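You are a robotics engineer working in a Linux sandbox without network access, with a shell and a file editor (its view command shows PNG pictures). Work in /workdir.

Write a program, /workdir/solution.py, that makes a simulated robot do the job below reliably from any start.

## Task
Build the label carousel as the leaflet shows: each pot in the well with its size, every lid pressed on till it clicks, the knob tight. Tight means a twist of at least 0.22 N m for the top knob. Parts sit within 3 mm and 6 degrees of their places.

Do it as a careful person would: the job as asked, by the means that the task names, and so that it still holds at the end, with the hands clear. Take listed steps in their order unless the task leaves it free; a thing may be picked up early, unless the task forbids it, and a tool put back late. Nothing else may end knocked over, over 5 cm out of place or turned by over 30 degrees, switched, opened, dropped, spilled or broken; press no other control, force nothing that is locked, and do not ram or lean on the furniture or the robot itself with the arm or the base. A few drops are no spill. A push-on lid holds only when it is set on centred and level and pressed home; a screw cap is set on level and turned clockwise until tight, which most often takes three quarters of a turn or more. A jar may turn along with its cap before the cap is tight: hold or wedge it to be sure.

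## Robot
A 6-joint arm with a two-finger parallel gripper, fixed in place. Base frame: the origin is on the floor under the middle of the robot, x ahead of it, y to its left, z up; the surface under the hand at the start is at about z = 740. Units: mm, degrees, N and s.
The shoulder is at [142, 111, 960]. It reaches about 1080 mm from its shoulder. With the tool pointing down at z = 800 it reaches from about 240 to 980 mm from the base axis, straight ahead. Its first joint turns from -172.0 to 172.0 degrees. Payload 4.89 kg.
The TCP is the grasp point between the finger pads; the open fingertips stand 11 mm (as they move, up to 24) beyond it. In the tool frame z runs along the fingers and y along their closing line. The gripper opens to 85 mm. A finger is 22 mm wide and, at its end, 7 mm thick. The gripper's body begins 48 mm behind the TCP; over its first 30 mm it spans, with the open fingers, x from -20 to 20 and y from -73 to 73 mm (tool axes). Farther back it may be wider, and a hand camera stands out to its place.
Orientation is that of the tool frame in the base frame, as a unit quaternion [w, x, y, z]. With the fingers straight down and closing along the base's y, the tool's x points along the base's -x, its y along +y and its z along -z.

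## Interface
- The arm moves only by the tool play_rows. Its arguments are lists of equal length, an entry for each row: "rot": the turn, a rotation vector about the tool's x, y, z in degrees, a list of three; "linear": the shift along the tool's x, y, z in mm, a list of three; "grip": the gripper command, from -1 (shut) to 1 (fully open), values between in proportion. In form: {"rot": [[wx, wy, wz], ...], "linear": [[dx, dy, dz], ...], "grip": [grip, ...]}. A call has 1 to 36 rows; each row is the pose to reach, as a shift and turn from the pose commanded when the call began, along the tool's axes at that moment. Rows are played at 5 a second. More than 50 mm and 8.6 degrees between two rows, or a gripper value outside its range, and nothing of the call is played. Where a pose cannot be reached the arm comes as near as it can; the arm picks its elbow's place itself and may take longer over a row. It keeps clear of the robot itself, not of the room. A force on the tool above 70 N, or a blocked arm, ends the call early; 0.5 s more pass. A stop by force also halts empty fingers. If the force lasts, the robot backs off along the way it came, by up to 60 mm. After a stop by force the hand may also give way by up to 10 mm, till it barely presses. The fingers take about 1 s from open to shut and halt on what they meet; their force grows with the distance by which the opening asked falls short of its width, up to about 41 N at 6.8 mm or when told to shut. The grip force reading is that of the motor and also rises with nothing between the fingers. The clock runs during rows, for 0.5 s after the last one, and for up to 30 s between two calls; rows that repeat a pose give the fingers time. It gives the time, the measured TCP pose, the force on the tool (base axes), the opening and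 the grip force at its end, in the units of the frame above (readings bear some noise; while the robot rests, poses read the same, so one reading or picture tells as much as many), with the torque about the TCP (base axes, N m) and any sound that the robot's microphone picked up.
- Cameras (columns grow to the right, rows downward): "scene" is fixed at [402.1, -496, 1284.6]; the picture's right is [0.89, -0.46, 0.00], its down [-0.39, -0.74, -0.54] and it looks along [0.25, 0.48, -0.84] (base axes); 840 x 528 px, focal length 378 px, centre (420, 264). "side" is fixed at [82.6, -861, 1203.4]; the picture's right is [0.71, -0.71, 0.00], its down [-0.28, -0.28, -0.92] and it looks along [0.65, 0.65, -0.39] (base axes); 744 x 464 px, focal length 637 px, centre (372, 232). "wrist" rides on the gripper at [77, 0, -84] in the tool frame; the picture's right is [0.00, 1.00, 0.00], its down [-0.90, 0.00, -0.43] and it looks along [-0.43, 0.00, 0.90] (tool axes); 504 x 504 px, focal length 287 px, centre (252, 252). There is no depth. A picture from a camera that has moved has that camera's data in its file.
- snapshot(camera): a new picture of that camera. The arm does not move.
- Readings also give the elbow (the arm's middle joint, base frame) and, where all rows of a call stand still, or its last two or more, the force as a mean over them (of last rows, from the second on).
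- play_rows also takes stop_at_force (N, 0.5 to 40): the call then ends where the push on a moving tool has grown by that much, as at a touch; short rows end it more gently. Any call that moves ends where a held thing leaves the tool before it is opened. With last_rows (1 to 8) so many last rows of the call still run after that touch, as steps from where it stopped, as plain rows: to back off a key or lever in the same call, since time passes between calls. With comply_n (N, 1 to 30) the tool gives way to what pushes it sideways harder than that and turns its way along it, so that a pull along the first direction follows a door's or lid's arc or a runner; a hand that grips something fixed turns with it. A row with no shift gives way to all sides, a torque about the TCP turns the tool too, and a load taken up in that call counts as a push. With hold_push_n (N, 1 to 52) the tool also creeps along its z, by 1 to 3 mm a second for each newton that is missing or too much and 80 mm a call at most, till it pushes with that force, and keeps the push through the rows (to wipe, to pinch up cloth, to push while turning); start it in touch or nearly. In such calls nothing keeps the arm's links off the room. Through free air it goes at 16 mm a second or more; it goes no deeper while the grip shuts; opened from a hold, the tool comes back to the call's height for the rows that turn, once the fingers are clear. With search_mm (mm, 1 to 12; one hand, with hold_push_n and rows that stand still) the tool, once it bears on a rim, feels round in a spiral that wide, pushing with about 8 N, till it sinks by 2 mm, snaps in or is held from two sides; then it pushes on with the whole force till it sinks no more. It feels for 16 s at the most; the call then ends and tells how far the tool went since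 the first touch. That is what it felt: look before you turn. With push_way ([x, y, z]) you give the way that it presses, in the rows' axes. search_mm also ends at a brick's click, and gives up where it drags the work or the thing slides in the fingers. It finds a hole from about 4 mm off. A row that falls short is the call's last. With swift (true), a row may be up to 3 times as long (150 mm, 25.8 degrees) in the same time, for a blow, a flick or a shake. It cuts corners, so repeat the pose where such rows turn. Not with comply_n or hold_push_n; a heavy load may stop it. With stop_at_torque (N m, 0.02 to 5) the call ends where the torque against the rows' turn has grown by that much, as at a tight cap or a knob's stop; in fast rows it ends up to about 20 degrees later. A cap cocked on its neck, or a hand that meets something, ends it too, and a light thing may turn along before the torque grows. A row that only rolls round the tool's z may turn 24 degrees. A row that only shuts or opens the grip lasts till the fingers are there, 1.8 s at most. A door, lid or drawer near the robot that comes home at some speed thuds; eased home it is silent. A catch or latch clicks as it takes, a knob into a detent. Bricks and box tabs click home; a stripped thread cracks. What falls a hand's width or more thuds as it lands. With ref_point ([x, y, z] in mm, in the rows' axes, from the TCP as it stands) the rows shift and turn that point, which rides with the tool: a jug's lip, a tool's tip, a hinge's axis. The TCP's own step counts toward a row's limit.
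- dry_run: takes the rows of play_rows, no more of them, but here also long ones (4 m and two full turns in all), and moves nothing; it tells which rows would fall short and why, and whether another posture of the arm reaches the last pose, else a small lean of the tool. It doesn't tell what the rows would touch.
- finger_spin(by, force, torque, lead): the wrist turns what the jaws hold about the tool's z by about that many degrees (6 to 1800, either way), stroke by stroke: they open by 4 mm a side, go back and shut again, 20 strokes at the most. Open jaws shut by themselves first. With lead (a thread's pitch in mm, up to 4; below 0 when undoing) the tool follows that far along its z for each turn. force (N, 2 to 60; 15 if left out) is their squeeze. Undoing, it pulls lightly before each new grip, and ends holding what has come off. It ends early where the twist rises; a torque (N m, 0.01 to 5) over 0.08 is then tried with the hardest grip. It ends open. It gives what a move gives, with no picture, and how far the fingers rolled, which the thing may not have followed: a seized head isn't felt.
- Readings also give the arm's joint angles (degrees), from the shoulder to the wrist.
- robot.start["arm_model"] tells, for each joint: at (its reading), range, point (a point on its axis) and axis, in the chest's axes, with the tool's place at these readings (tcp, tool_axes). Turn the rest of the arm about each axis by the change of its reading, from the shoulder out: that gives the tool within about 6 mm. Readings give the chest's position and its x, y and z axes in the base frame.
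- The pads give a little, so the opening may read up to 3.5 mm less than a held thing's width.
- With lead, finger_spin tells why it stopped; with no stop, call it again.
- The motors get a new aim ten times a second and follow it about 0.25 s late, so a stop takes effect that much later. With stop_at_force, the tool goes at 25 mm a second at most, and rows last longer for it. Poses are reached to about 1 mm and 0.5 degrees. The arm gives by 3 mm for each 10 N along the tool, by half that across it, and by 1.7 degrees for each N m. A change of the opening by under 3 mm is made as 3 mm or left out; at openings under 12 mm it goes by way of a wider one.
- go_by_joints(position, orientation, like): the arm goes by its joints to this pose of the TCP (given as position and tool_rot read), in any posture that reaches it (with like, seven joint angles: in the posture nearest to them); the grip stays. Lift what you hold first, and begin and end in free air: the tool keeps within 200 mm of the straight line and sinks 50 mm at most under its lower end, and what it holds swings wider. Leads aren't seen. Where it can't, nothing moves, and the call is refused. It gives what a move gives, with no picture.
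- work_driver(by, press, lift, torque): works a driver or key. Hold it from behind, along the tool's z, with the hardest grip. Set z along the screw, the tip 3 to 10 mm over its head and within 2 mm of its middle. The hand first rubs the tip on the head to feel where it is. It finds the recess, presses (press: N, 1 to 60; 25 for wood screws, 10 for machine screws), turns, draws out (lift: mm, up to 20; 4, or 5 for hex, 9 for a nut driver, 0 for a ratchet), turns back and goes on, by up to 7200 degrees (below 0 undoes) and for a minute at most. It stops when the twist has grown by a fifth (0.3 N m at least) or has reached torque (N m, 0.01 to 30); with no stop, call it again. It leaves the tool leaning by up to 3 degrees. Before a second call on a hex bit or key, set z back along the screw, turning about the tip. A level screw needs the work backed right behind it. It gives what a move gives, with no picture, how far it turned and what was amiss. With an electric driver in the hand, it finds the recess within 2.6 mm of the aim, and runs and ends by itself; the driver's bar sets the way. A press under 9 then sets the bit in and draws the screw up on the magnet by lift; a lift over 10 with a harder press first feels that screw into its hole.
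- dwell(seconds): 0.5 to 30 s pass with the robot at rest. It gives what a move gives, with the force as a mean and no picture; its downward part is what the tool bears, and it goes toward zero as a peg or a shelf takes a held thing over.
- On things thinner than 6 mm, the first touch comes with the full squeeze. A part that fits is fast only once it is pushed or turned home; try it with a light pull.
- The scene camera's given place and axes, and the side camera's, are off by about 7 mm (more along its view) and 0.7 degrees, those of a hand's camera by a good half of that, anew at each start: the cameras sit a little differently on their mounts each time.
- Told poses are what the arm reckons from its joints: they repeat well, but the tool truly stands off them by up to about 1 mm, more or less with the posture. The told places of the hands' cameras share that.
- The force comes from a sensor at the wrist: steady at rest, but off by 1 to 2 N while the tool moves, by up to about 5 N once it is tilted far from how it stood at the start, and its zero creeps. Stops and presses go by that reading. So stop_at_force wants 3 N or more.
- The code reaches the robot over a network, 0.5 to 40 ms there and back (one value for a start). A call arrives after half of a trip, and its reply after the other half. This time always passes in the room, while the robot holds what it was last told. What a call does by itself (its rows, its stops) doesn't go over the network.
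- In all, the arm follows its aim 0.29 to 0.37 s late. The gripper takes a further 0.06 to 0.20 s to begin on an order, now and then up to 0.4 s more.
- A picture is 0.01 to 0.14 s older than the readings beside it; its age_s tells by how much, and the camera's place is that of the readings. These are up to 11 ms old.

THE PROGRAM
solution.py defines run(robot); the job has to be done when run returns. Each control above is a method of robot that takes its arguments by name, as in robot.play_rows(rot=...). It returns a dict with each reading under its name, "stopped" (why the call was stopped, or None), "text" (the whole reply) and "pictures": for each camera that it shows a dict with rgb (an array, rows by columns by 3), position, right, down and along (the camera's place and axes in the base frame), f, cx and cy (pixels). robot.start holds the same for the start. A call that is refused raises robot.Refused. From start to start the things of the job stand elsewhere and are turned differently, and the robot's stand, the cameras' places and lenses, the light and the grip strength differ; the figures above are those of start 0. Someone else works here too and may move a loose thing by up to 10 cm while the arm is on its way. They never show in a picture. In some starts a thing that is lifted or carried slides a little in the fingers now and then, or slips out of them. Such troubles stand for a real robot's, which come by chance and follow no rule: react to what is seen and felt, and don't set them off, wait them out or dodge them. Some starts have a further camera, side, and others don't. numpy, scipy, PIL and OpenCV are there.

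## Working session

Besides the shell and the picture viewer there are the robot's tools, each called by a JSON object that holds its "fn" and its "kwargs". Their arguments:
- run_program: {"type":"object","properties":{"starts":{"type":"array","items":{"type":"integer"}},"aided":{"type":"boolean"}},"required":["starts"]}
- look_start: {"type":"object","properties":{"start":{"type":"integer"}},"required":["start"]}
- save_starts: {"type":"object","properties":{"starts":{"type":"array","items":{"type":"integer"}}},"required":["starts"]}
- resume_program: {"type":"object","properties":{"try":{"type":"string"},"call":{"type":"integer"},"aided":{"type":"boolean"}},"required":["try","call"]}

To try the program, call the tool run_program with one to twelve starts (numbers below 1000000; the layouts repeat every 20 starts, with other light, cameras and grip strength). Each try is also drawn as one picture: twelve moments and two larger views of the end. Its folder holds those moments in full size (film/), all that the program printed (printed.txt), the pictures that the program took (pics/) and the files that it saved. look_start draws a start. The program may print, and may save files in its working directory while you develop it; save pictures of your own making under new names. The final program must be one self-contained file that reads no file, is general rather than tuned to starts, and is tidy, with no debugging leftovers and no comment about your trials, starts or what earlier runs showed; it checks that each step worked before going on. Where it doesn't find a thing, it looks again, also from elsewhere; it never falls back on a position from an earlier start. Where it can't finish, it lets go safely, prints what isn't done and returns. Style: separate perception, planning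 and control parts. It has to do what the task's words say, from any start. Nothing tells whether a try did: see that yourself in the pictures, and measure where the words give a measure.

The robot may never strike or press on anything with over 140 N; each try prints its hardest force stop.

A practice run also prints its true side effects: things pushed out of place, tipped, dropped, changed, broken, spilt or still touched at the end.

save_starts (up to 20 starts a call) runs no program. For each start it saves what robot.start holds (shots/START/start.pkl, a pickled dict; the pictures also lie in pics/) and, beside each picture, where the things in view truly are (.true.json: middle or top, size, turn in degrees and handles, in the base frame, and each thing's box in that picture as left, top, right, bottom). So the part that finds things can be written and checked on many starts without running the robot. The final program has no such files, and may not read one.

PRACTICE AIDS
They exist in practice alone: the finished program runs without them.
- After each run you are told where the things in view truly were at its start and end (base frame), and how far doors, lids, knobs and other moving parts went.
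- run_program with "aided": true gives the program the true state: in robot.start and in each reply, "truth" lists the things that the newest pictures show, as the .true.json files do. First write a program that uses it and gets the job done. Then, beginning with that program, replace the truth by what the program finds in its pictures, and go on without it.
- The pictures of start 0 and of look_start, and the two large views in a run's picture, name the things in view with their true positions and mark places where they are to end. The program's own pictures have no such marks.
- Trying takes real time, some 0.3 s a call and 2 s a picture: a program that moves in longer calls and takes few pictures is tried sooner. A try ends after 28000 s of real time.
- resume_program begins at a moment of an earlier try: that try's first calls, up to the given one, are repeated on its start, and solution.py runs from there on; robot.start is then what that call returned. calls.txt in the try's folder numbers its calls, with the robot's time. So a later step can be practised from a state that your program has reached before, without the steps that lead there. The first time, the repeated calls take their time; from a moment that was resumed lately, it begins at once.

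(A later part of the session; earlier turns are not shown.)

```bash
cd /workdir; python3 - <<'E'
import pickle,numpy as np
st=pickle.load(open('shots/0/start.pkl','rb'))
def ray(p,u,v): 
    d=p['along']+p['right']*(u-p['cx'])/p['f']+p['down']*(v-p['cy'])/p['f']; return p['position'],d/np.linalg.norm(d)
def onz(p,u,v,z):
    o,d=ray(p,u,v); return o+d*(z-o[2])/d[2]
def tri(a,b):
    A=np.zeros((3,3));B=np.zeros(3)
    for o,d in (a,b):
        M=np.eye(3)-np.outer(d,d);A+=M;B+=M@o
    return np.linalg.solve(A,B)
sc=st['pictures']['scene'];si=st['pictures']['side']
print(onz(sc,540,178,740),onz(sc,437,80,740),onz(sc,609,153,740))
print(tri(ray(sc,660,28),ray(si,451,76)))
print('wall',onz(sc,839,325,740),onz(sc,600,135,740), 'left',onz(sc,200,105,740),onz(sc,440,38,740), 'front',onz(sc,335,527,740))
E
```

```text
[ 875.06693675 -111.70578266  740.        ] [857.72829002 284.62382795 740.        ] [1050.21317274 -119.64483549  740.        ]
[ 984.27128638 -145.2852041  1015.26956675]
wall [1090.07354878 -584.0246525   740.        ] [1073.71272776  -66.08623105  740.        ] left [312.68318226 453.47027043 740.        ] [964.38400259 459.92293996 740.        ] front [ 305.0161701  -464.78342776  740.        ]
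```

```bash
cd /workdir; mkdir -p dev; cat > dev/lib0.py <<'E'
import numpy as np, cv2, pickle, json
from scipy.spatial.transform import Rotation as Rot

def quat_R(q): return Rot.from_quat([q[1],q[2],q[3],q[0]]).as_matrix()
def down(yaw, pitch=0.0):
    """tool pointing down, the camera looking towards azimuth yaw; pitch>0 swings the fingers forward"""
    return Rot.from_euler('z',yaw,degrees=True).as_matrix()@Rot.from_euler('y',-pitch,degrees=True).as_matrix()@np.diag([-1.,1.,-1.])
CAM=np.array([77.,0,-84])
def gcmd(gap): return float(np.clip(gap/42.5-1,-1,1))
class Arm:
    def __init__(s,robot):
        s.r=robot; s.last=robot.start; s.sync(); s.g=1.0 if s.last['finger_gap']>80 else -1.0; s.n=0
    def sync(s):
        s.p=np.array(s.last['position'],float); s.R=quat_R(s.last['tool_rot'])
    def play(s,poses,grips=None,**kw):
        lin=[(s.R.T@(p-s.p)).tolist() for p,R in poses]
        rot=[Rot.from_matrix(s.R.T@R).as_rotvec(degrees=True).tolist() for p,R in poses]
        if grips is None: grips=[s.g]*len(poses)
        s.last=s.r.play_rows(rot=rot,linear=lin,grip=grips,**kw)
        s.g=grips[-1]
        if s.last['stopped'] or 'hold_push_n' in kw or 'comply_n' in kw: s.sync()
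        else: s.p,s.R=np.array(poses[-1][0],float),poses[-1][1]
        return s.last
    def path(s,p0,R0,p,R,step,astep):
        rv=Rot.from_matrix(R0.T@R).as_rotvec()
        n=int(max(1,np.ceil(np.linalg.norm(p-p0)/step),np.ceil(np.degrees(np.linalg.norm(rv))/astep)))
        return [(p0+(p-p0)*k/n,R0@Rot.from_rotvec(rv*k/n).as_matrix()) for k in range(1,n+1)]
    def go(s,p,R=None,g=None,step=40,astep=8,hold=0,**kw):
        R=s.R if R is None else R
        if g is not None: s.g=g
        ps=s.path(s.p,s.R,np.array(p,float),R,step,astep); ps+= [ps[-1]]*hold
        for i in range(0,len(ps),36):
            r=s.play(ps[i:i+36],**kw)
            if r['stopped']: break
        return r
    def grip(s,g,n=1): return s.play([(s.p,s.R)]*n,[g]*n)
    def snap(s,name,cam='wrist'):
        r=s.r.snapshot(camera=cam); p=r['pictures'][cam]
        pickle.dump(r,open(name+'.pkl','wb')); return r
    def say(s,t=''):
        print('---',t, s.last['text'].replace('\n',' | '), '| stopped', s.last['stopped'], list(s.last['pictures']) if 'pictures' in s.last else None)
E
cat > dev/e1.py <<'E'
import time
def run(robot):
    a=Arm(robot); print(dir(robot))
    R=down(0,41.5)
    c=np.array([925,86,878.]); n=np.array([-.92,0,.39]); up=np.array([.39,0,.92])
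    t=time.time()
    a.go([600,0,1050],down(0)); a.say(); print(time.time()-t); print(a.last.keys())
    def look(name,cam,R):
        t=time.time()
        a.go(cam-R@CAM,R,hold=2); a.say(name); t1=time.time(); a.snap(name); print(t1-t,time.time()-t1)
    look('full',c+n*280+up*30,R)
    for iy,dy in enumerate((130,45,-45,-130)):
        look(f'z{iy}',c+n*150+up*55+[0,dy,0],R)
    for iy,dy in enumerate((-110,0,110)):
        look(f'w{iy}',c+n*170+up*(-30)+[0,dy,0],R)
    a.go([700,0,1050],down(0))
    a.go([640,-222,960],down(0),hold=2); a.snap('foot')
    a.go([800,-230,880],down(0),hold=2); a.snap('tier')
    a.go([680,-450,900],down(0),hold=2); a.snap('lids')
    a.go([680,-450,960],down(0))
    a.go([680,15,960],down(0))
    a.go([680,15,880],down(0),hold=2); a.snap('pots')
    a.say()
E
cat dev/lib0.py dev/e1.py > solution.py
```

```text
(no output)
```

{"fn": "run_program", "kwargs": {"starts": [0], "aided": true}}

```text
start 0: the program ran to its end; ended at 32 s after 28 calls; force stops 0; side effects: none; picture: runs/003_start0/film.png
truly, at the start (base frame, mm): carousel foot middle [641.0, -222.0, 804.0], turned -94.0 degrees; upper tier middle [855.0, -230.0, 762.0], turned -90.0 degrees; label pot middle [705.0, 15.0, 762.0], turned -109.0 degrees; label pot middle [625.0, -67.0, 762.0], turned -75.0 degrees; label pot middle [785.0, 97.0, 762.0], turned -90.0 degrees; label pot middle [625.0, 97.0, 762.0], turned -108.0 degrees; label pot middle [785.0, 15.0, 762.0], turned -94.0 degrees; label pot middle [625.0, 15.0, 762.0], turned -75.0 degrees; label pot middle [705.0, -67.0, 762.0], turned -106.0 degrees; label pot middle [705.0, 97.0, 762.0], turned -67.0 degrees; collar middle [627.0, -387.0, 748.0], turned -95.0 degrees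; pot lid middle [620.0, -469.0, 749.0], turned 175.0 degrees; pot lid middle [614.0, -550.0, 749.0], turned 175.0 degrees; pot lid middle [706.0, -393.0, 749.0], turned 175.0 degrees; pot lid middle [700.0, -475.0, 749.0], turned 175.0 degrees; pot lid middle [693.0, -557.0, 749.0], turned 175.0 degrees
truly, at the end (base frame, mm): carousel foot middle [641.0, -222.0, 804.0], turned -94.0 degrees; upper tier middle [855.0, -230.0, 762.0], turned -90.0 degrees; label pot middle [705.0, 15.0, 762.0], turned -109.0 degrees; label pot middle [625.0, -67.0, 762.0], turned -75.0 degrees; label pot middle [785.0, 97.0, 762.0], turned -90.0 degrees; label pot middle [625.0, 97.0, 762.0], turned -108.0 degrees; label pot middle [785.0, 15.0, 762.0], turned -94.0 degrees; label pot middle [625.0, 15.0, 762.0], turned -75.0 degrees; label pot middle [705.0, -67.0, 762.0], turned -106.0 degrees; label pot middle [705.0, 97.0, 762.0], turned -67.0 degrees; collar middle [627.0, -387.0, 748.0], turned -95.0 degrees; pot lid middle [620.0, -469.0, 749.0], turned 175.0 degrees; pot lid middle [614.0, -550.0, 749.0], turned 175.0 degrees; pot lid middle [706.0, -393.0, 749.0], turned 175.0 degrees; pot lid middle [700.0, -475.0, 749.0], turned 175.0 degrees; pot lid middle [693.0, -557.0, 749.0], turned 175.0 degrees
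 | finger_gap: 85.0 | gripper_force: 0.1 | joint angles: [-14.6, 40.0, 0.0, 79.6, 160.1, 80.5, -11.0] | elbow: [326.1, -62.0, 1286.1] | joints allow a turn about the tool's z of: [180.0, -160.0] | chest position: [-0.0, 0.1, 959.9] | chest axes: [[1.0, 0.0, 0.0], [0.0, 1.0, 0.0], [0.0, 0.0, 1.0]] | stopped None []
0.9486825466156006 0.44299983978271484
--- w0 clock: 13.2 | position: [870.3, -24.7, 904.8] | tool_rot: [0.353, 0.001, 0.935, 0.0] | wrist_force: [-0.1, -1.2, -1.2] | mean force: [-0.16, -0.97, -1.64] | ft_torque: [0.09, -0.11, 0.12] | finger_gap: 85.0 | gripper_force: 0.1 | joint angles: [-14.0, 39.8, 0.0, 92.7, 173.1, 80.8, -10.5] | elbow: [325.9, -59.1, 1286.1] | joints allow a turn about the tool's z of: [180.0, -160.0] | chest position: [-0.0, 0.1, 959.9] | chest axes: [[1.0, 0.0, 0.0], [0.0, 1.0, 0.0], [0.0, 0.0, 1.0]] | stopped None []
0.9334695339202881 0.3236963748931885
--- w1 clock: 14.9 | position: [869.9, 85.8, 904.8] | tool_rot: [0.353, 0.001, 0.935, 0.0] | wrist_force: [0.4, -1.4, -1.7] | mean force: [0.36, -1.04, -1.66] | ft_torque: [0.12, -0.13, 0.14] | finger_gap: 85.0 | gripper_force: 0.0 | joint angles: [-4.3, 40.5, 0.0, 91.7, 173.5, 87.3, -3.1] | elbow: [336.2, -14.1, 1282.8] | joints allow a turn about the tool's z of: [170.0, -170.0] | chest position: [-0.0, 0.1, 959.9] | chest axes: [[1.0, 0.0001, 0.0], [-0.0001, 1.0, 0.0], [0.0, 0.0, 1.0]] | stopped None []
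0.963681697845459 0.3079953193664551
--- w2 clock: 16.7 | position: [870.6, 195.9, 904.9] | tool_rot: [0.353, 0.001, 0.935, 0.0] | wrist_force: [-0.2, -1.1, -1.9] | mean force: [0.06, -0.98, -1.63] | ft_torque: [0.09, -0.22, 0.12] | finger_gap: 85.0 | gripper_force: 0.0 | joint angles: [5.4, 42.9, 0.0, 86.8, 171.0, 93.6, 4.1] | elbow: [347.1, 34.0, 1271.1] | joints allow a turn about the tool's z of: [170.0, -180.0] | chest position: [-0.0, 0.1, 959.9] | chest axes: [[1.0, 0.0, 0.0], [0.0, 1.0, 0.0], [0.0, 0.0, 1.0]] | stopped None []
0.9667530059814453 0.39200854301452637
---  clock: 31.9 | position: [680.0, 14.8, 880.1] | tool_rot: [-0.001, 0.001, 1.0, 0.001] | wrist_force: [-0.1, 0.3, 0.3] | mean force: [0.69, 0.23, -0.32] | ft_torque: [-0.03, -0.02, 0.02] | finger_gap: 85.0 | gripper_force: 0.1 | joint angles: [-11.1, 25.4, 0.0, 99.0, 124.3, 89.9, -11.1] | elbow: [240.1, -28.1, 1343.9] | joints allow a turn about the tool's z of: [180.0, -160.0] | chest position: [-0.0, 0.1, 959.9] | chest axes: [[1.0, 0.0, 0.0], [0.0, 1.0, 0.0], [0.0, 0.0, 1.0]] | stopped None []
```

```bash
cd /workdir; ls -R runs/003_start0 | head -70; head -c 2500 runs/003_start0/printed.txt; head -8 runs/003_start0/calls.txt | cut -c1-400; cat > dev/show.py <<'E'
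import sys,pickle,cv2,numpy as np
# show.py out cols scale files...
out,cols,sc=sys.argv[1],int(sys.argv[2]),float(sys.argv[3])
ims=[]
for f in sys.argv[4:]:
    if f.endswith('.pkl'):
        r=pickle.load(open(f,'rb')); im=list(r['pictures'].values())[0]['rgb'][...,::-1]
    else: im=cv2.imread(f)
    import os
    if os.environ.get('FLIP'): im=im[::-1,::-1]
    if os.environ.get('CROP'):
        a,b,c,d=map(int,os.environ['CROP'].split(',')); im=im[b:d,a:c]
    im=cv2.resize(im,None,fx=sc,fy=sc,interpolation=cv2.INTER_CUBIC if sc>1 else cv2.INTER_AREA)
    cv2.putText(im,os.path.basename(f)[:-4],(4,14),0,.5,(0,255,255),1)
    ims.append(im)
H=max(i.shape[0] for i in ims);W=max(i.shape[1] for i in ims)
ims=[cv2.copyMakeBorder(i,0,H-i.shape[0],0,W-i.shape[1],0) for i in ims]
while len(ims)%cols: ims.append(ims[0]*0)
cv2.imwrite(out,np.vstack([np.hstack(ims[i:i+cols]) for i in range(0,len(ims),cols)]))
E
D=runs/003_start0; FLIP=1 python3 dev/show.py tmp/a.png 1 2.5 $D/full.pkl; FLIP=1 python3 dev/show.py tmp/b.png 2 1.8 $D/z?.pkl
```

```text
runs/003_start0:
calls.txt
film
film.png
foot.pkl
full.pkl
lids.pkl
pics
pots.pkl
printed.txt
solution.py
tier.pkl
w0.pkl
w1.pkl
w2.pkl
z0.pkl
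z1.pkl
z2.pkl
z3.pkl

runs/003_start0/film:
00_0s.png
01_6s.png
02_6s.png
03_12s.png
04_12s.png
05_17s.png
06_17s.png
07_24s.png
08_24s.png
09_30s.png
10_30s.png
11_32s.png

runs/003_start0/pics:
000_scene.json
000_scene.png
000_side.json
000_side.png
000_wrist.json
000_wrist.png
003_wrist.json
003_wrist.png
006_wrist.json
006_wrist.png
008_wrist.json
008_wrist.png
010_wrist.json
010_wrist.png
013_wrist.json
013_wrist.png
015_wrist.json
015_wrist.png
017_wrist.json
017_wrist.png
020_wrist.json
020_wrist.png
023_wrist.json
023_wrist.png
026_wrist.json
026_wrist.png
028_wrist.json
028_wrist.png
033_wrist.json
033_wrist.png
['Refused', '__class__', '__delattr__', '__dict__', '__dir__', '__doc__', '__eq__', '__firstlineno__', '__format__', '__ge__', '__getattr__', '__getattribute__', '__getstate__', '__gt__', '__hash__', '__init__', '__init_subclass__', '__le__', '__lt__', '__module__', '__ne__', '__new__', '__reduce__', '__reduce_ex__', '__repr__', '__setattr__', '__sizeof__', '__static_attributes__', '__str__', '__subclasshook__', '__weakref__', '_answer', '_n', 'start']
---  clock: 1.9 | position: [599.7, 0.0, 1050.2] | tool_rot: [-0.001, 0.0, 1.0, -0.001] | wrist_force: [0.0, 0.4, 0.2] | ft_torque: [-0.06, 0.0, 0.0] | finger_gap: 85.0 | gripper_force: 0.1 | joint angles: [-14.3, 5.6, 0.0, 97.7, 103.3, 90.1, -14.3] | elbow: [101.8, -4.1, 1383.0] | joints allow a turn about the tool's z of: [190.0, -160.0] | chest position: [-0.0, 0.1, 959.9] | chest axes: [[1.0, 0.0001, 0.0], [-0.0001, 1.0, 0.0], [0.0, 0.0, 1.0]] | stopped None []
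1.0502269268035889
dict_keys(['stopped', 'text', 'clock', 'position', 'tool_rot', 'wrist_force', 'ft_torque', 'finger_gap', 'gripper_force', 'joint angles', 'elbow', "joints allow a turn about the tool's z of", 'chest position', 'chest axes', 'truth', 'pictures'])
--- full clock: 4.2 | position: [792.3, 86.2, 1003.2] | tool_rot: [0.353, 0.002, 0.936, -0.001] | wrist_force: [-0.3, -1.6, -1.5] | mean force: [0.74, -1.2, -1.01] | ft_torque: [0.12, -0.18, 0.17] | finger_gap: 85.0 | gripper_force: 0.1 | joint angles: [-4.8, 23.6, 0.0, 102.3, 167.1, 87.0, -3.5] | elbow: [230.1, -6.9, 1349.2] | joints allow a turn about the tool's z of: [170.0, -170.0] | chest position: [-0.0, 0.1, 959.9] | chest axes: [[1.0, 0.0, 0.0], [0.0, 1.0, 0.0], [0.0, 0.0, 1.0]] | stopped None []
1.2104284763336182 0.3420073986053467
--- z0 clock: 6.4 | position: [921.8, 216.3, 976.1] | tool_rot: [0.353, 0.001, 0.936, 0.0] | wrist_force: [0.0, -0.9, -1.9] | mean force: [0.61, -1.16, -1.59] | ft_torque: [0.06, -0.18, 0.09] | finger_gap: 85.0 | gripper_force: 0.1 | joint angles: [6.6, 44.0, 0.0, 72.2, 157.3, 94.5, 5.1] | elbow: [352.8, 41.2, 1266.1] | joints allow a turn about the tool's z of: [170.0, -180.0] | chest position: [-0.0, 0.1, 959.9] | chest axes: [[1.0, 0.0, 0.0], [0.0, 1.0, 0.0], [0.0, 0.0, 1.0]] | stopped None []
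1.0953588485717773 0.4080827236175537
--- z1 clock: 8.1 | position: [922.1, 130.5, 975.5] | tool_rot: [0.353, 0.001, 0.935, 0.0] | wrist_force: [0.1, -0.3, -1.9] | mean force: [0.03, -0.99, -1.86] | ft_torque: [0.0, -0.15, 0.04] | finger_gap: 85.0 | gripper_1 1.9 s play_rows
2 4.2 s play_rows
3 4.3 s snapshot
4 6.4 s play_rows
5 6.4 s snapshot
6 8.1 s play_rows
7 8.1 s snapshot
8 9.8 s play_rows
```

View /workdir/tmp/a.png

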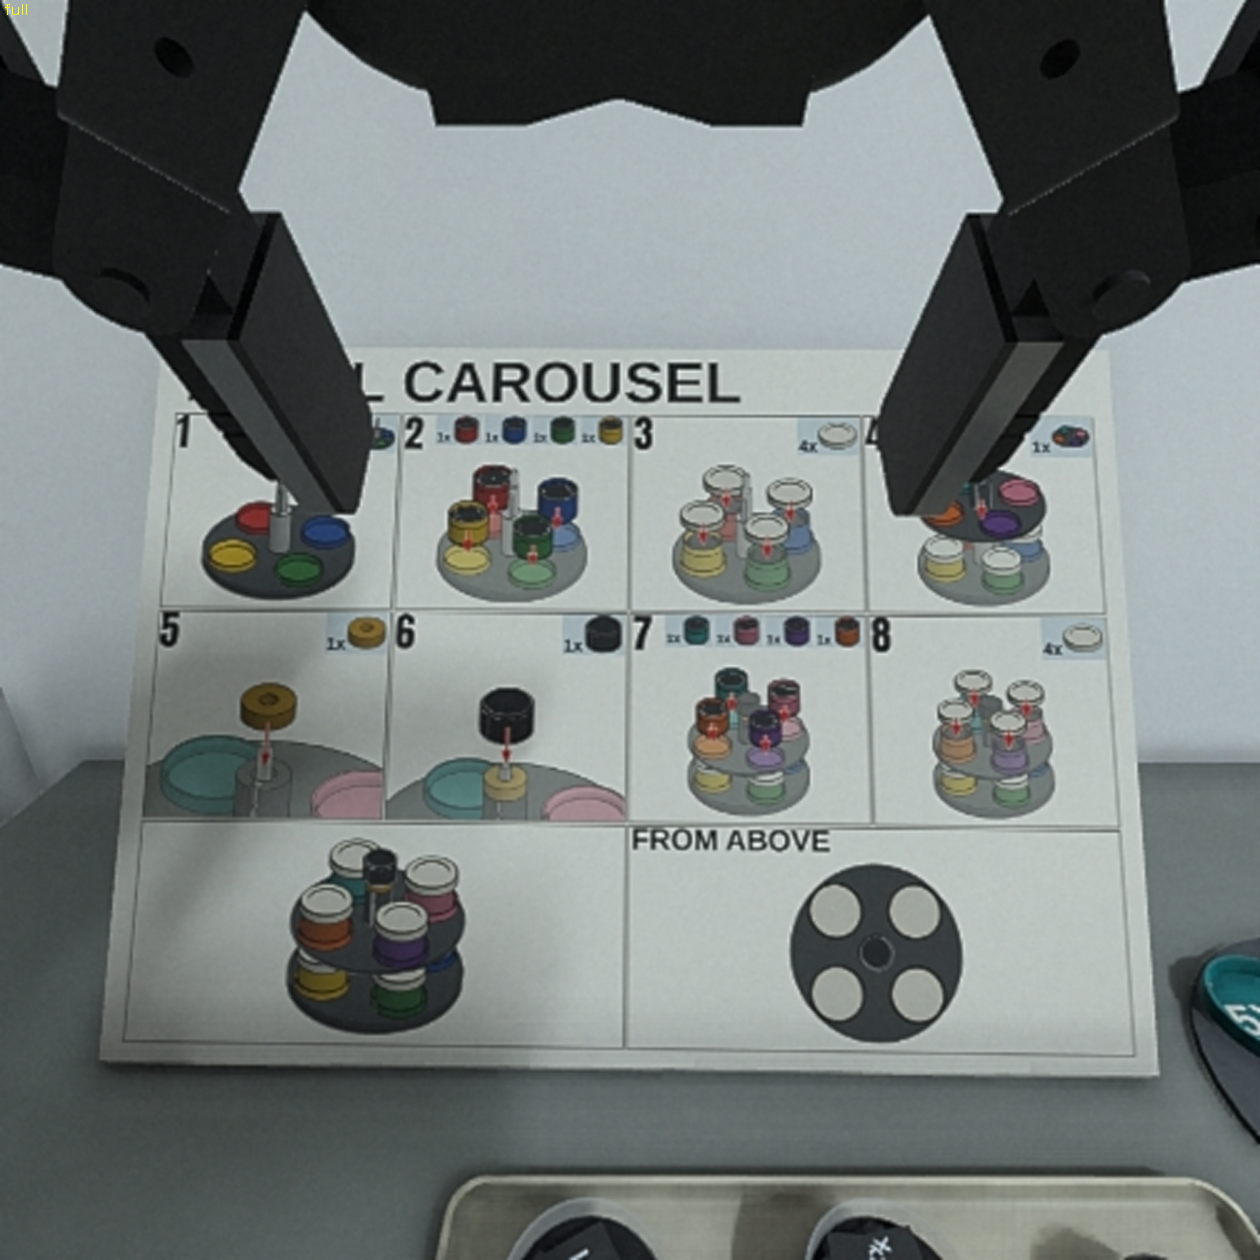

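View /workdir/tmp/b.png

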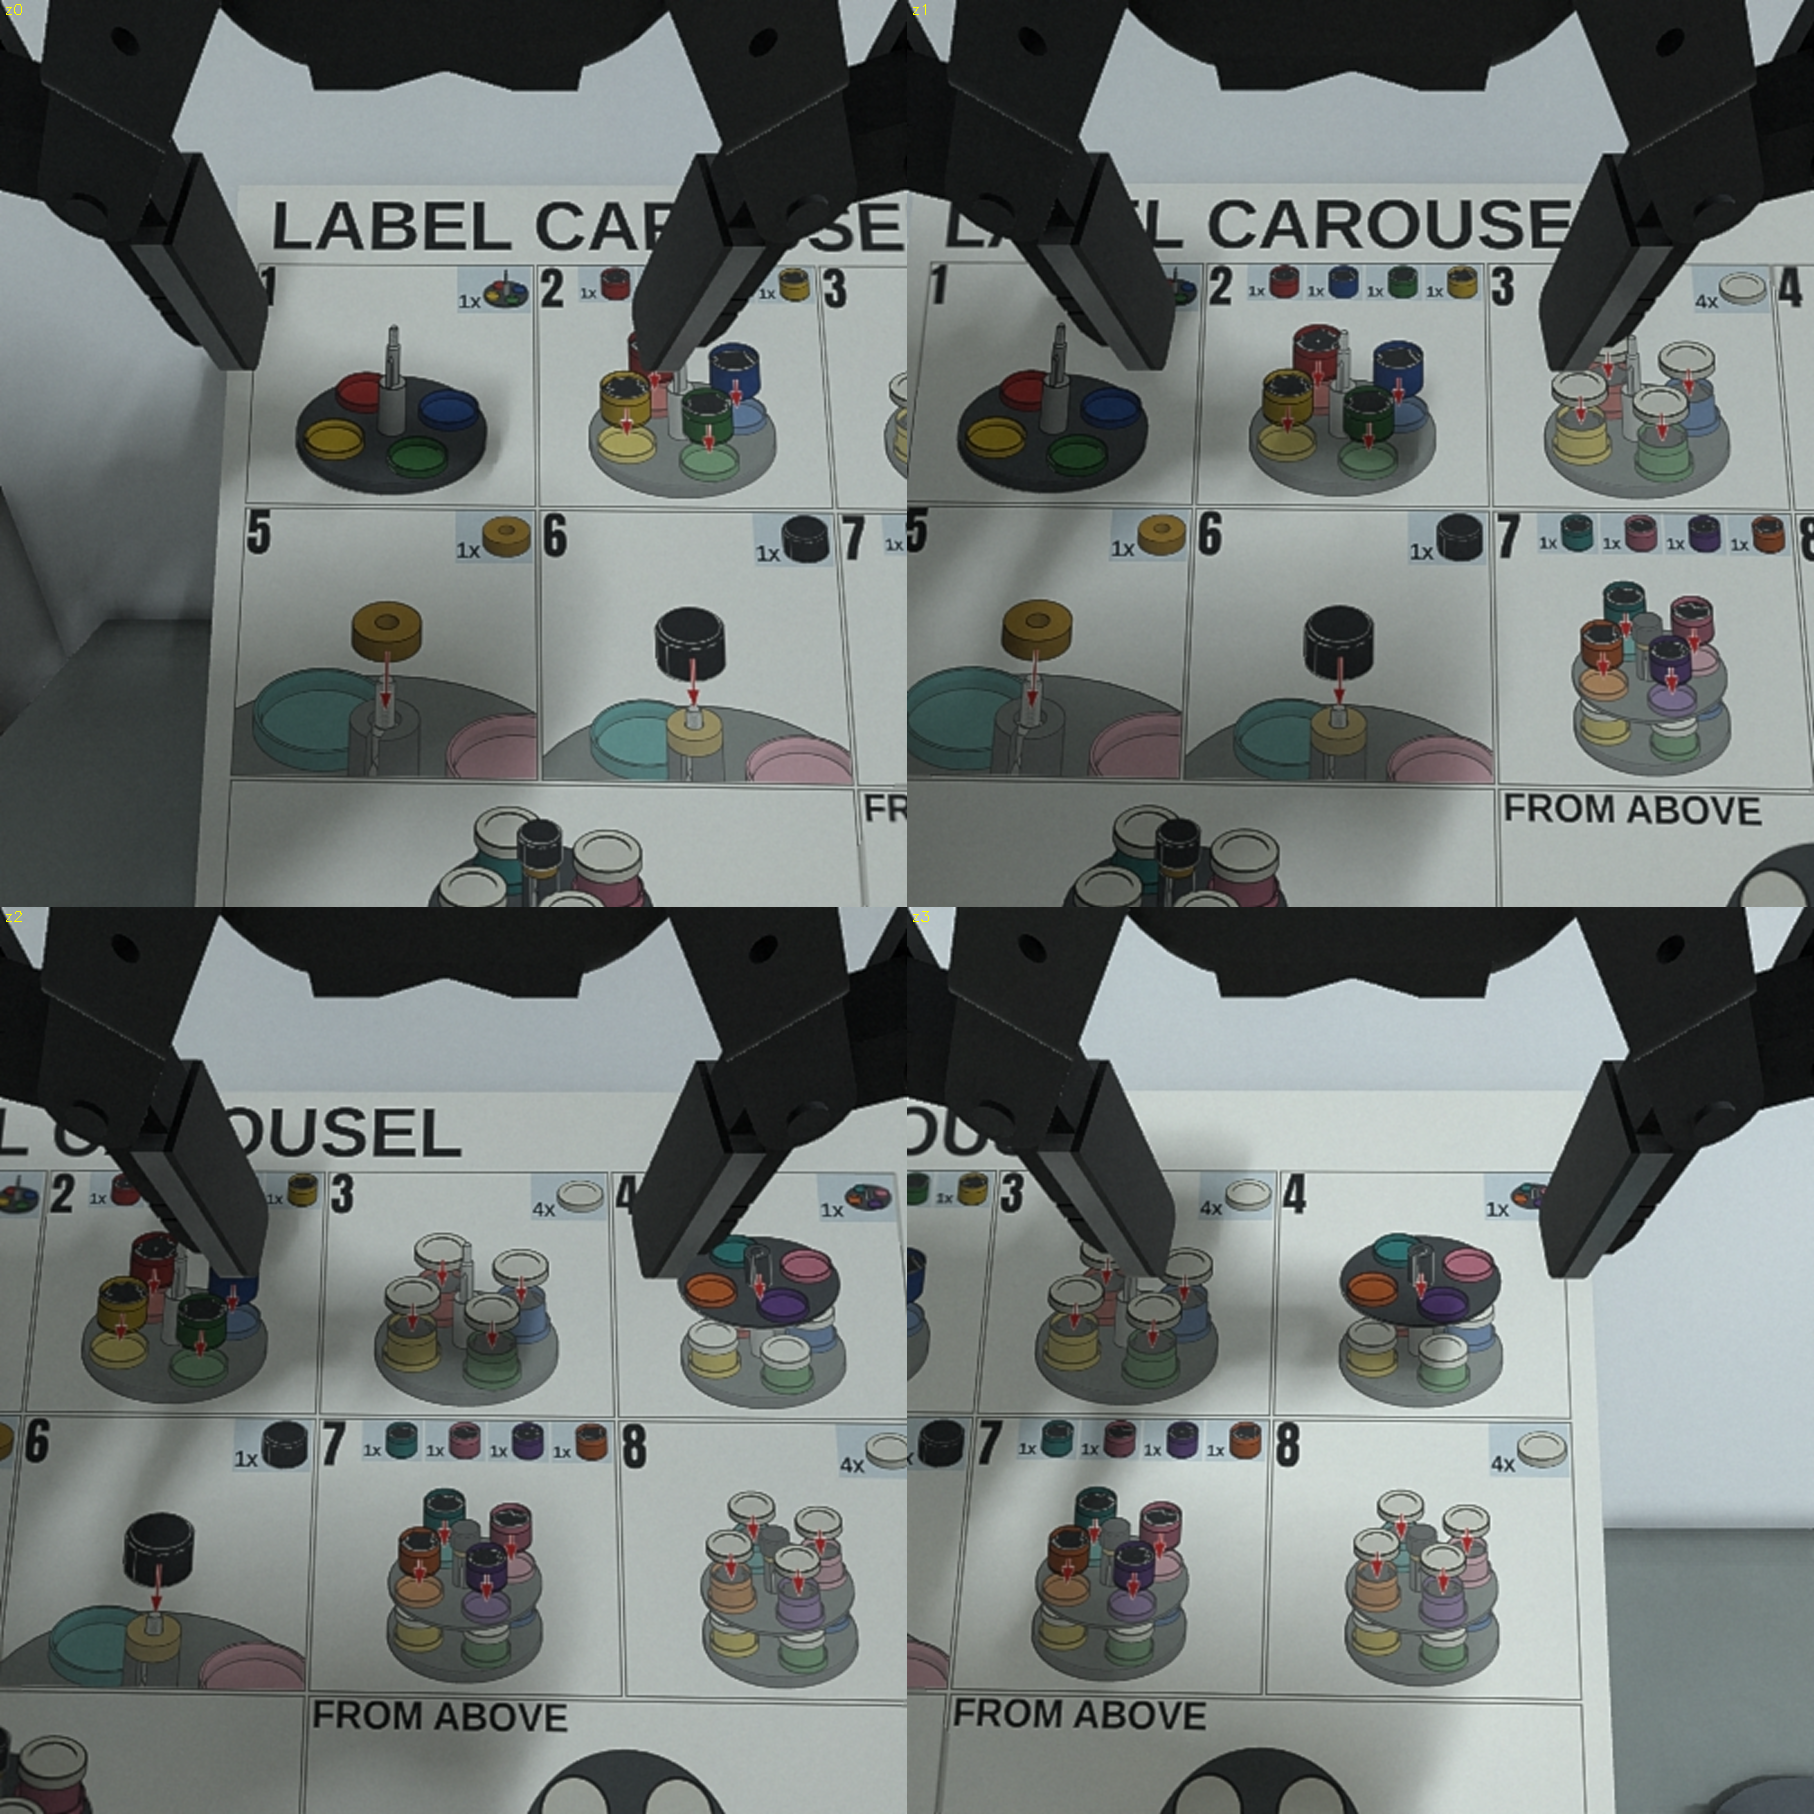

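```bash
cd /workdir; D=runs/003_start0; python3 dev/show.py tmp/c.png 2 1.7 $D/foot.pkl $D/tier.pkl $D/lids.pkl $D/pots.pkl
```

```text
(no output)
```

View /workdir/tmp/c.png

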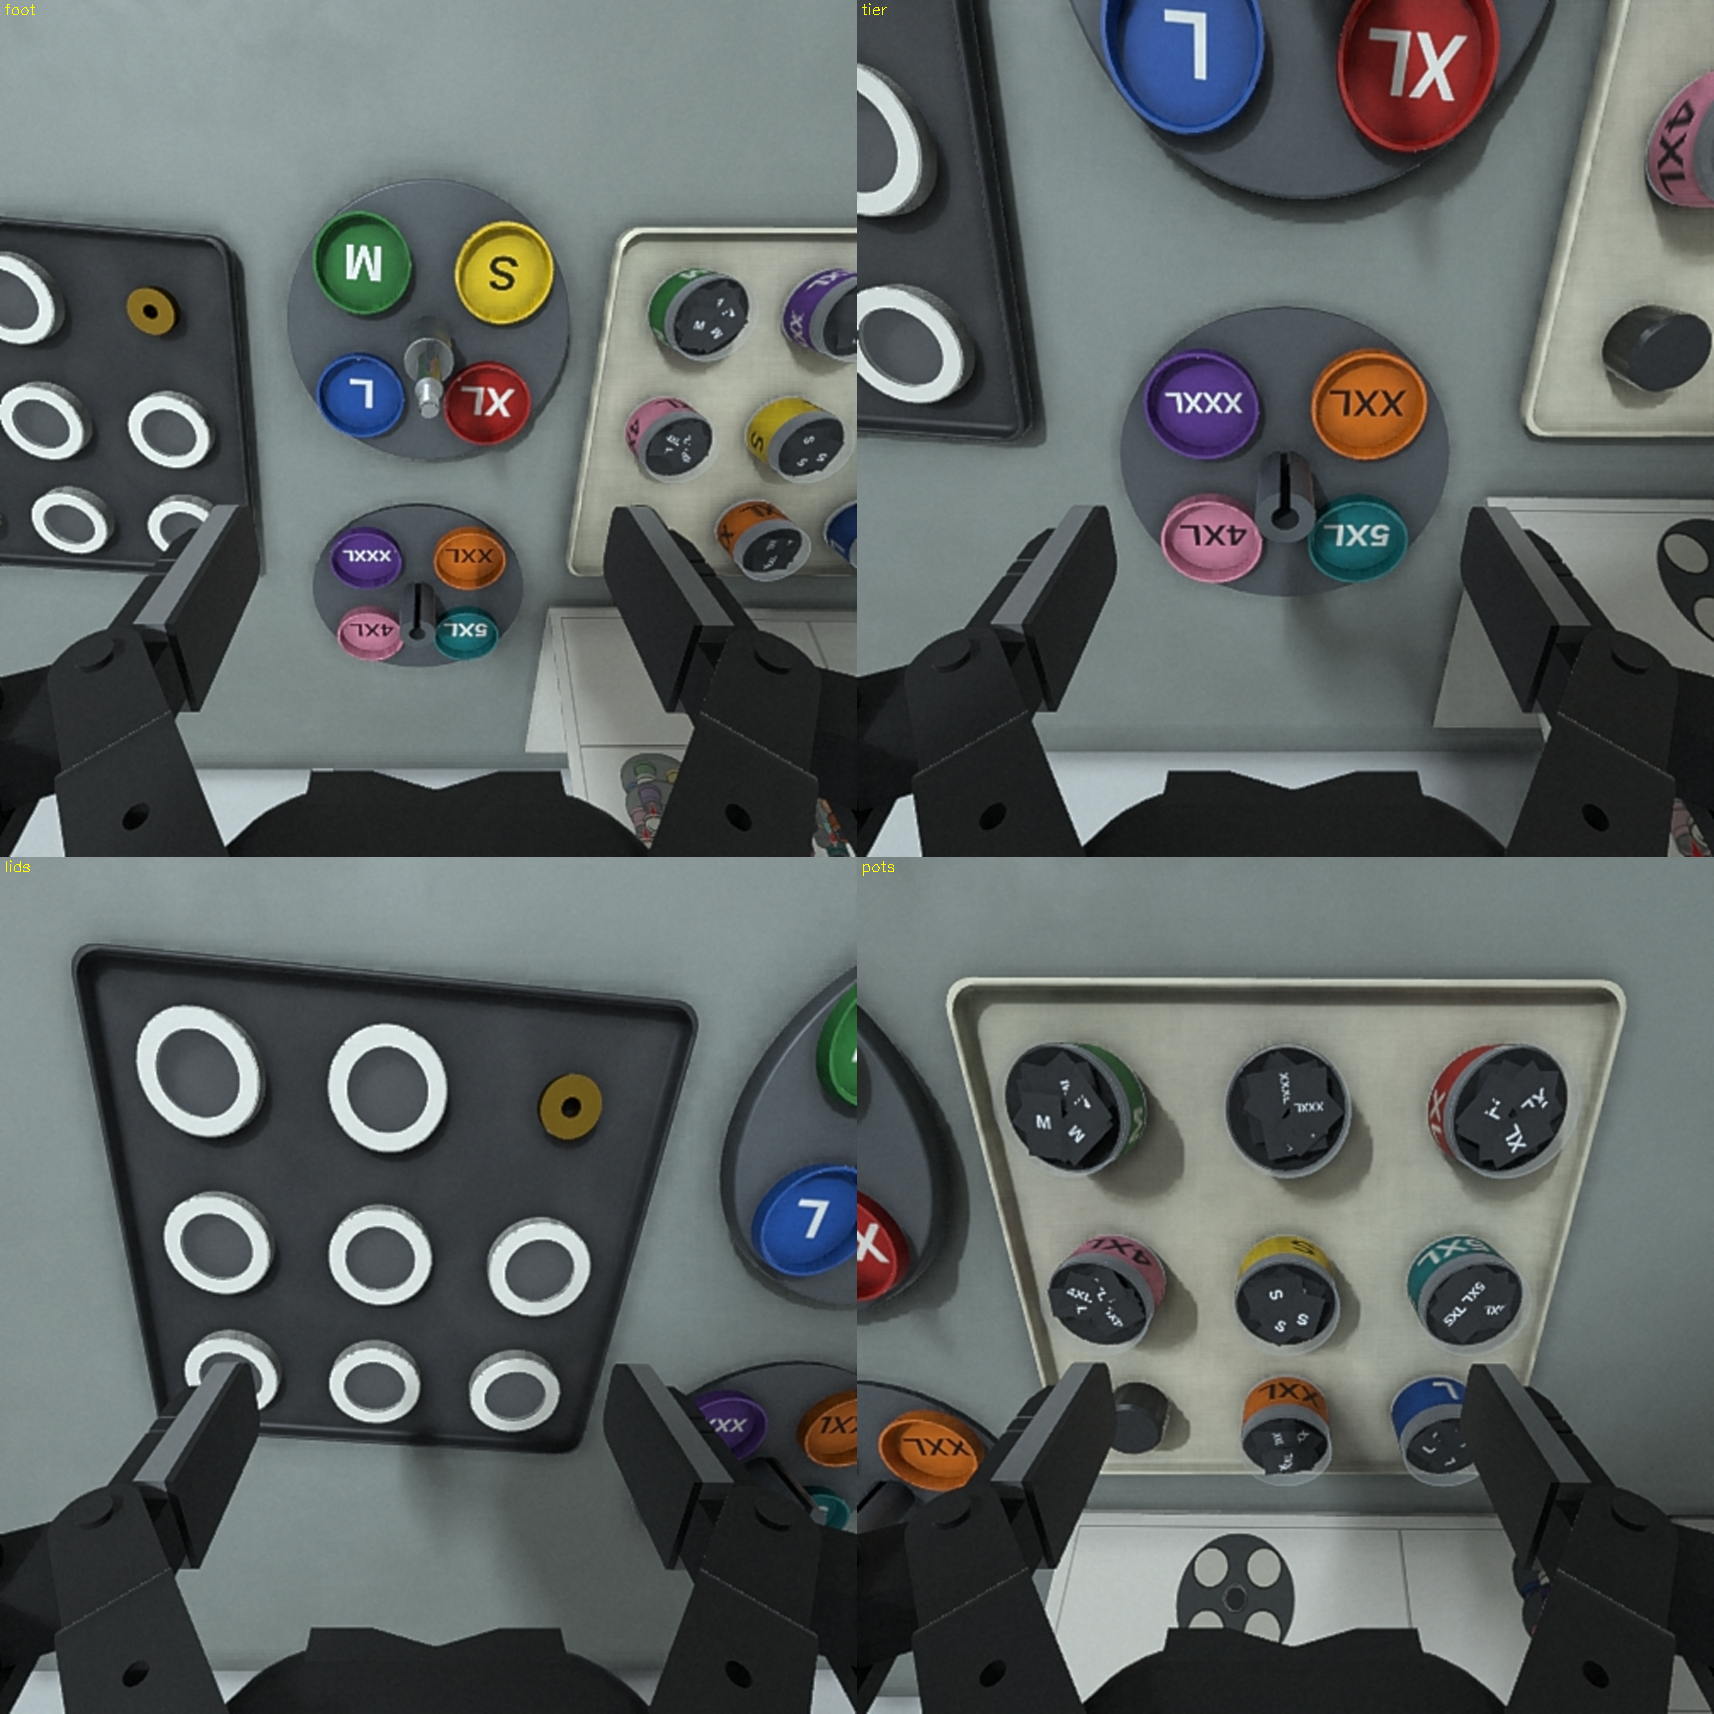

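```bash
cd /workdir; cat > dev/e2.py <<'E'
def run(robot):
    a=Arm(robot)
    def look(name,cam,R):
        a.go(np.array(cam)-R@CAM,R,hold=3); a.snap(name)
    def at(name,p,R):
        a.go(p,R,hold=3); a.snap(name)
    a.go([560,-222,1000],down(0))
    a.go([560,-222,900],down(0,60))
    look('s_post0',[505,-222,835],down(0,60))
    look('s_post1',[490,-222,795],down(0,60))
    a.go([560,-222,880]); a.go([560,-469,880])
    look('s_lid',[500,-440,790],down(0,50))
    a.go([560,-469,880]); a.go([560,15,880])
    look('s_pot',[495,-20,795],down(0,55))
    a.go([560,15,950]); a.go([641,-222,980],down(0))
    for yaw in (0,-60,-120,60,120):
        at(f'f{yaw}',[641,-222,905],down(yaw))
        a.snap(f'sc{yaw}','scene'); a.snap(f'si{yaw}','side')
    at('fh120',[641,-222,1020],down(120))
    at('ft120',[641,-222,960],down(120,-20))
    a.go([641,-300,980],down(90))
    a.go([641,-300,930],down(90,60))
    look('s_post2',[641,-360,840],down(90,60))
    a.go([641,-300,930]); a.go([855,-300,930])
    look('s_hub',[855,-365,800],down(90,55))
    a.go([800,-300,950]); a.go([800,-300,950],down(0))
    at('t0',[855,-230,830],down(0))
    at('t1',[890,-230,850],down(0,-20))
    a.go([800,-230,900],down(0))
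    at('k0',[775,-67,820],down(0))
    a.go([700,-67,950],down(0))
    at('fh0',[641,-222,1020],down(0))
    at('ft0',[641,-222,960],down(0,-20))
    at('ft1',[641,-222,940],down(0,20))
    at('ft2',[700,-222,900],down(0,-20))
E
cat dev/lib0.py dev/e2.py > solution.py
```

```text
(no output)
```

{"fn": "run_program", "kwargs": {"starts": [0], "aided": true}}

```text
start 0: the program ran to its end; ended at 77 s after 66 calls; force stops 0; side effects: none; picture: runs/004_start0/film.png
truly, at the start (base frame, mm): carousel foot middle [641.0, -222.0, 804.0], turned -94.0 degrees; upper tier middle [855.0, -230.0, 762.0], turned -90.0 degrees; label pot middle [705.0, 15.0, 762.0], turned -109.0 degrees; label pot middle [625.0, -67.0, 762.0], turned -75.0 degrees; label pot middle [785.0, 97.0, 762.0], turned -90.0 degrees; label pot middle [625.0, 97.0, 762.0], turned -108.0 degrees; label pot middle [785.0, 15.0, 762.0], turned -94.0 degrees; label pot middle [625.0, 15.0, 762.0], turned -75.0 degrees; label pot middle [705.0, -67.0, 762.0], turned -106.0 degrees; label pot middle [705.0, 97.0, 762.0], turned -67.0 degrees; collar middle [627.0, -387.0, 748.0], turned -95.0 degrees; pot lid middle [620.0, -469.0, 749.0], turned 175.0 degrees; pot lid middle [614.0, -550.0, 749.0], turned 175.0 degrees; pot lid middle [706.0, -393.0, 749.0], turned 175.0 degrees; pot lid middle [700.0, -475.0, 749.0], turned 175.0 degrees; pot lid middle [693.0, -557.0, 749.0], turned 175.0 degrees
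truly, at the end (base frame, mm): carousel foot middle [641.0, -222.0, 804.0], turned -94.0 degrees; upper tier middle [855.0, -230.0, 762.0], turned -90.0 degrees; label pot middle [705.0, 15.0, 762.0], turned -109.0 degrees; label pot middle [625.0, -67.0, 762.0], turned -75.0 degrees; label pot middle [785.0, 97.0, 762.0], turned -90.0 degrees; label pot middle [625.0, 97.0, 762.0], turned -108.0 degrees; label pot middle [785.0, 15.0, 762.0], turned -94.0 degrees; label pot middle [625.0, 15.0, 762.0], turned -75.0 degrees; label pot middle [705.0, -67.0, 762.0], turned -106.0 degrees; label pot middle [705.0, 97.0, 762.0], turned -67.0 degrees; collar middle [627.0, -387.0, 748.0], turned -95.0 degrees; pot lid middle [620.0, -469.0, 749.0], turned 175.0 degrees; pot lid middle [614.0, -550.0, 749.0], turned 175.0 degrees; pot lid middle [706.0, -393.0, 749.0], turned 175.0 degrees; pot lid middle [700.0, -475.0, 749.0], turned 175.0 degrees; pot lid middle [693.0, -557.0, 749.0], turned 175.0 degrees
```

```bash
cd /workdir; D=runs/004_start0; FLIP=1 CROP=52,120,452,504 python3 dev/show.py tmp/a.png 3 1.6 $D/s_post0.pkl $D/s_post1.pkl $D/s_post2.pkl $D/s_hub.pkl $D/s_lid.pkl $D/s_pot.pkl; CROP=150,0,600,300 python3 dev/show.py tmp/b.png 2 1.6 $D/si0.pkl $D/si-60.pkl $D/si60.pkl $D/si-120.pkl
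```

```text
(no output)
```

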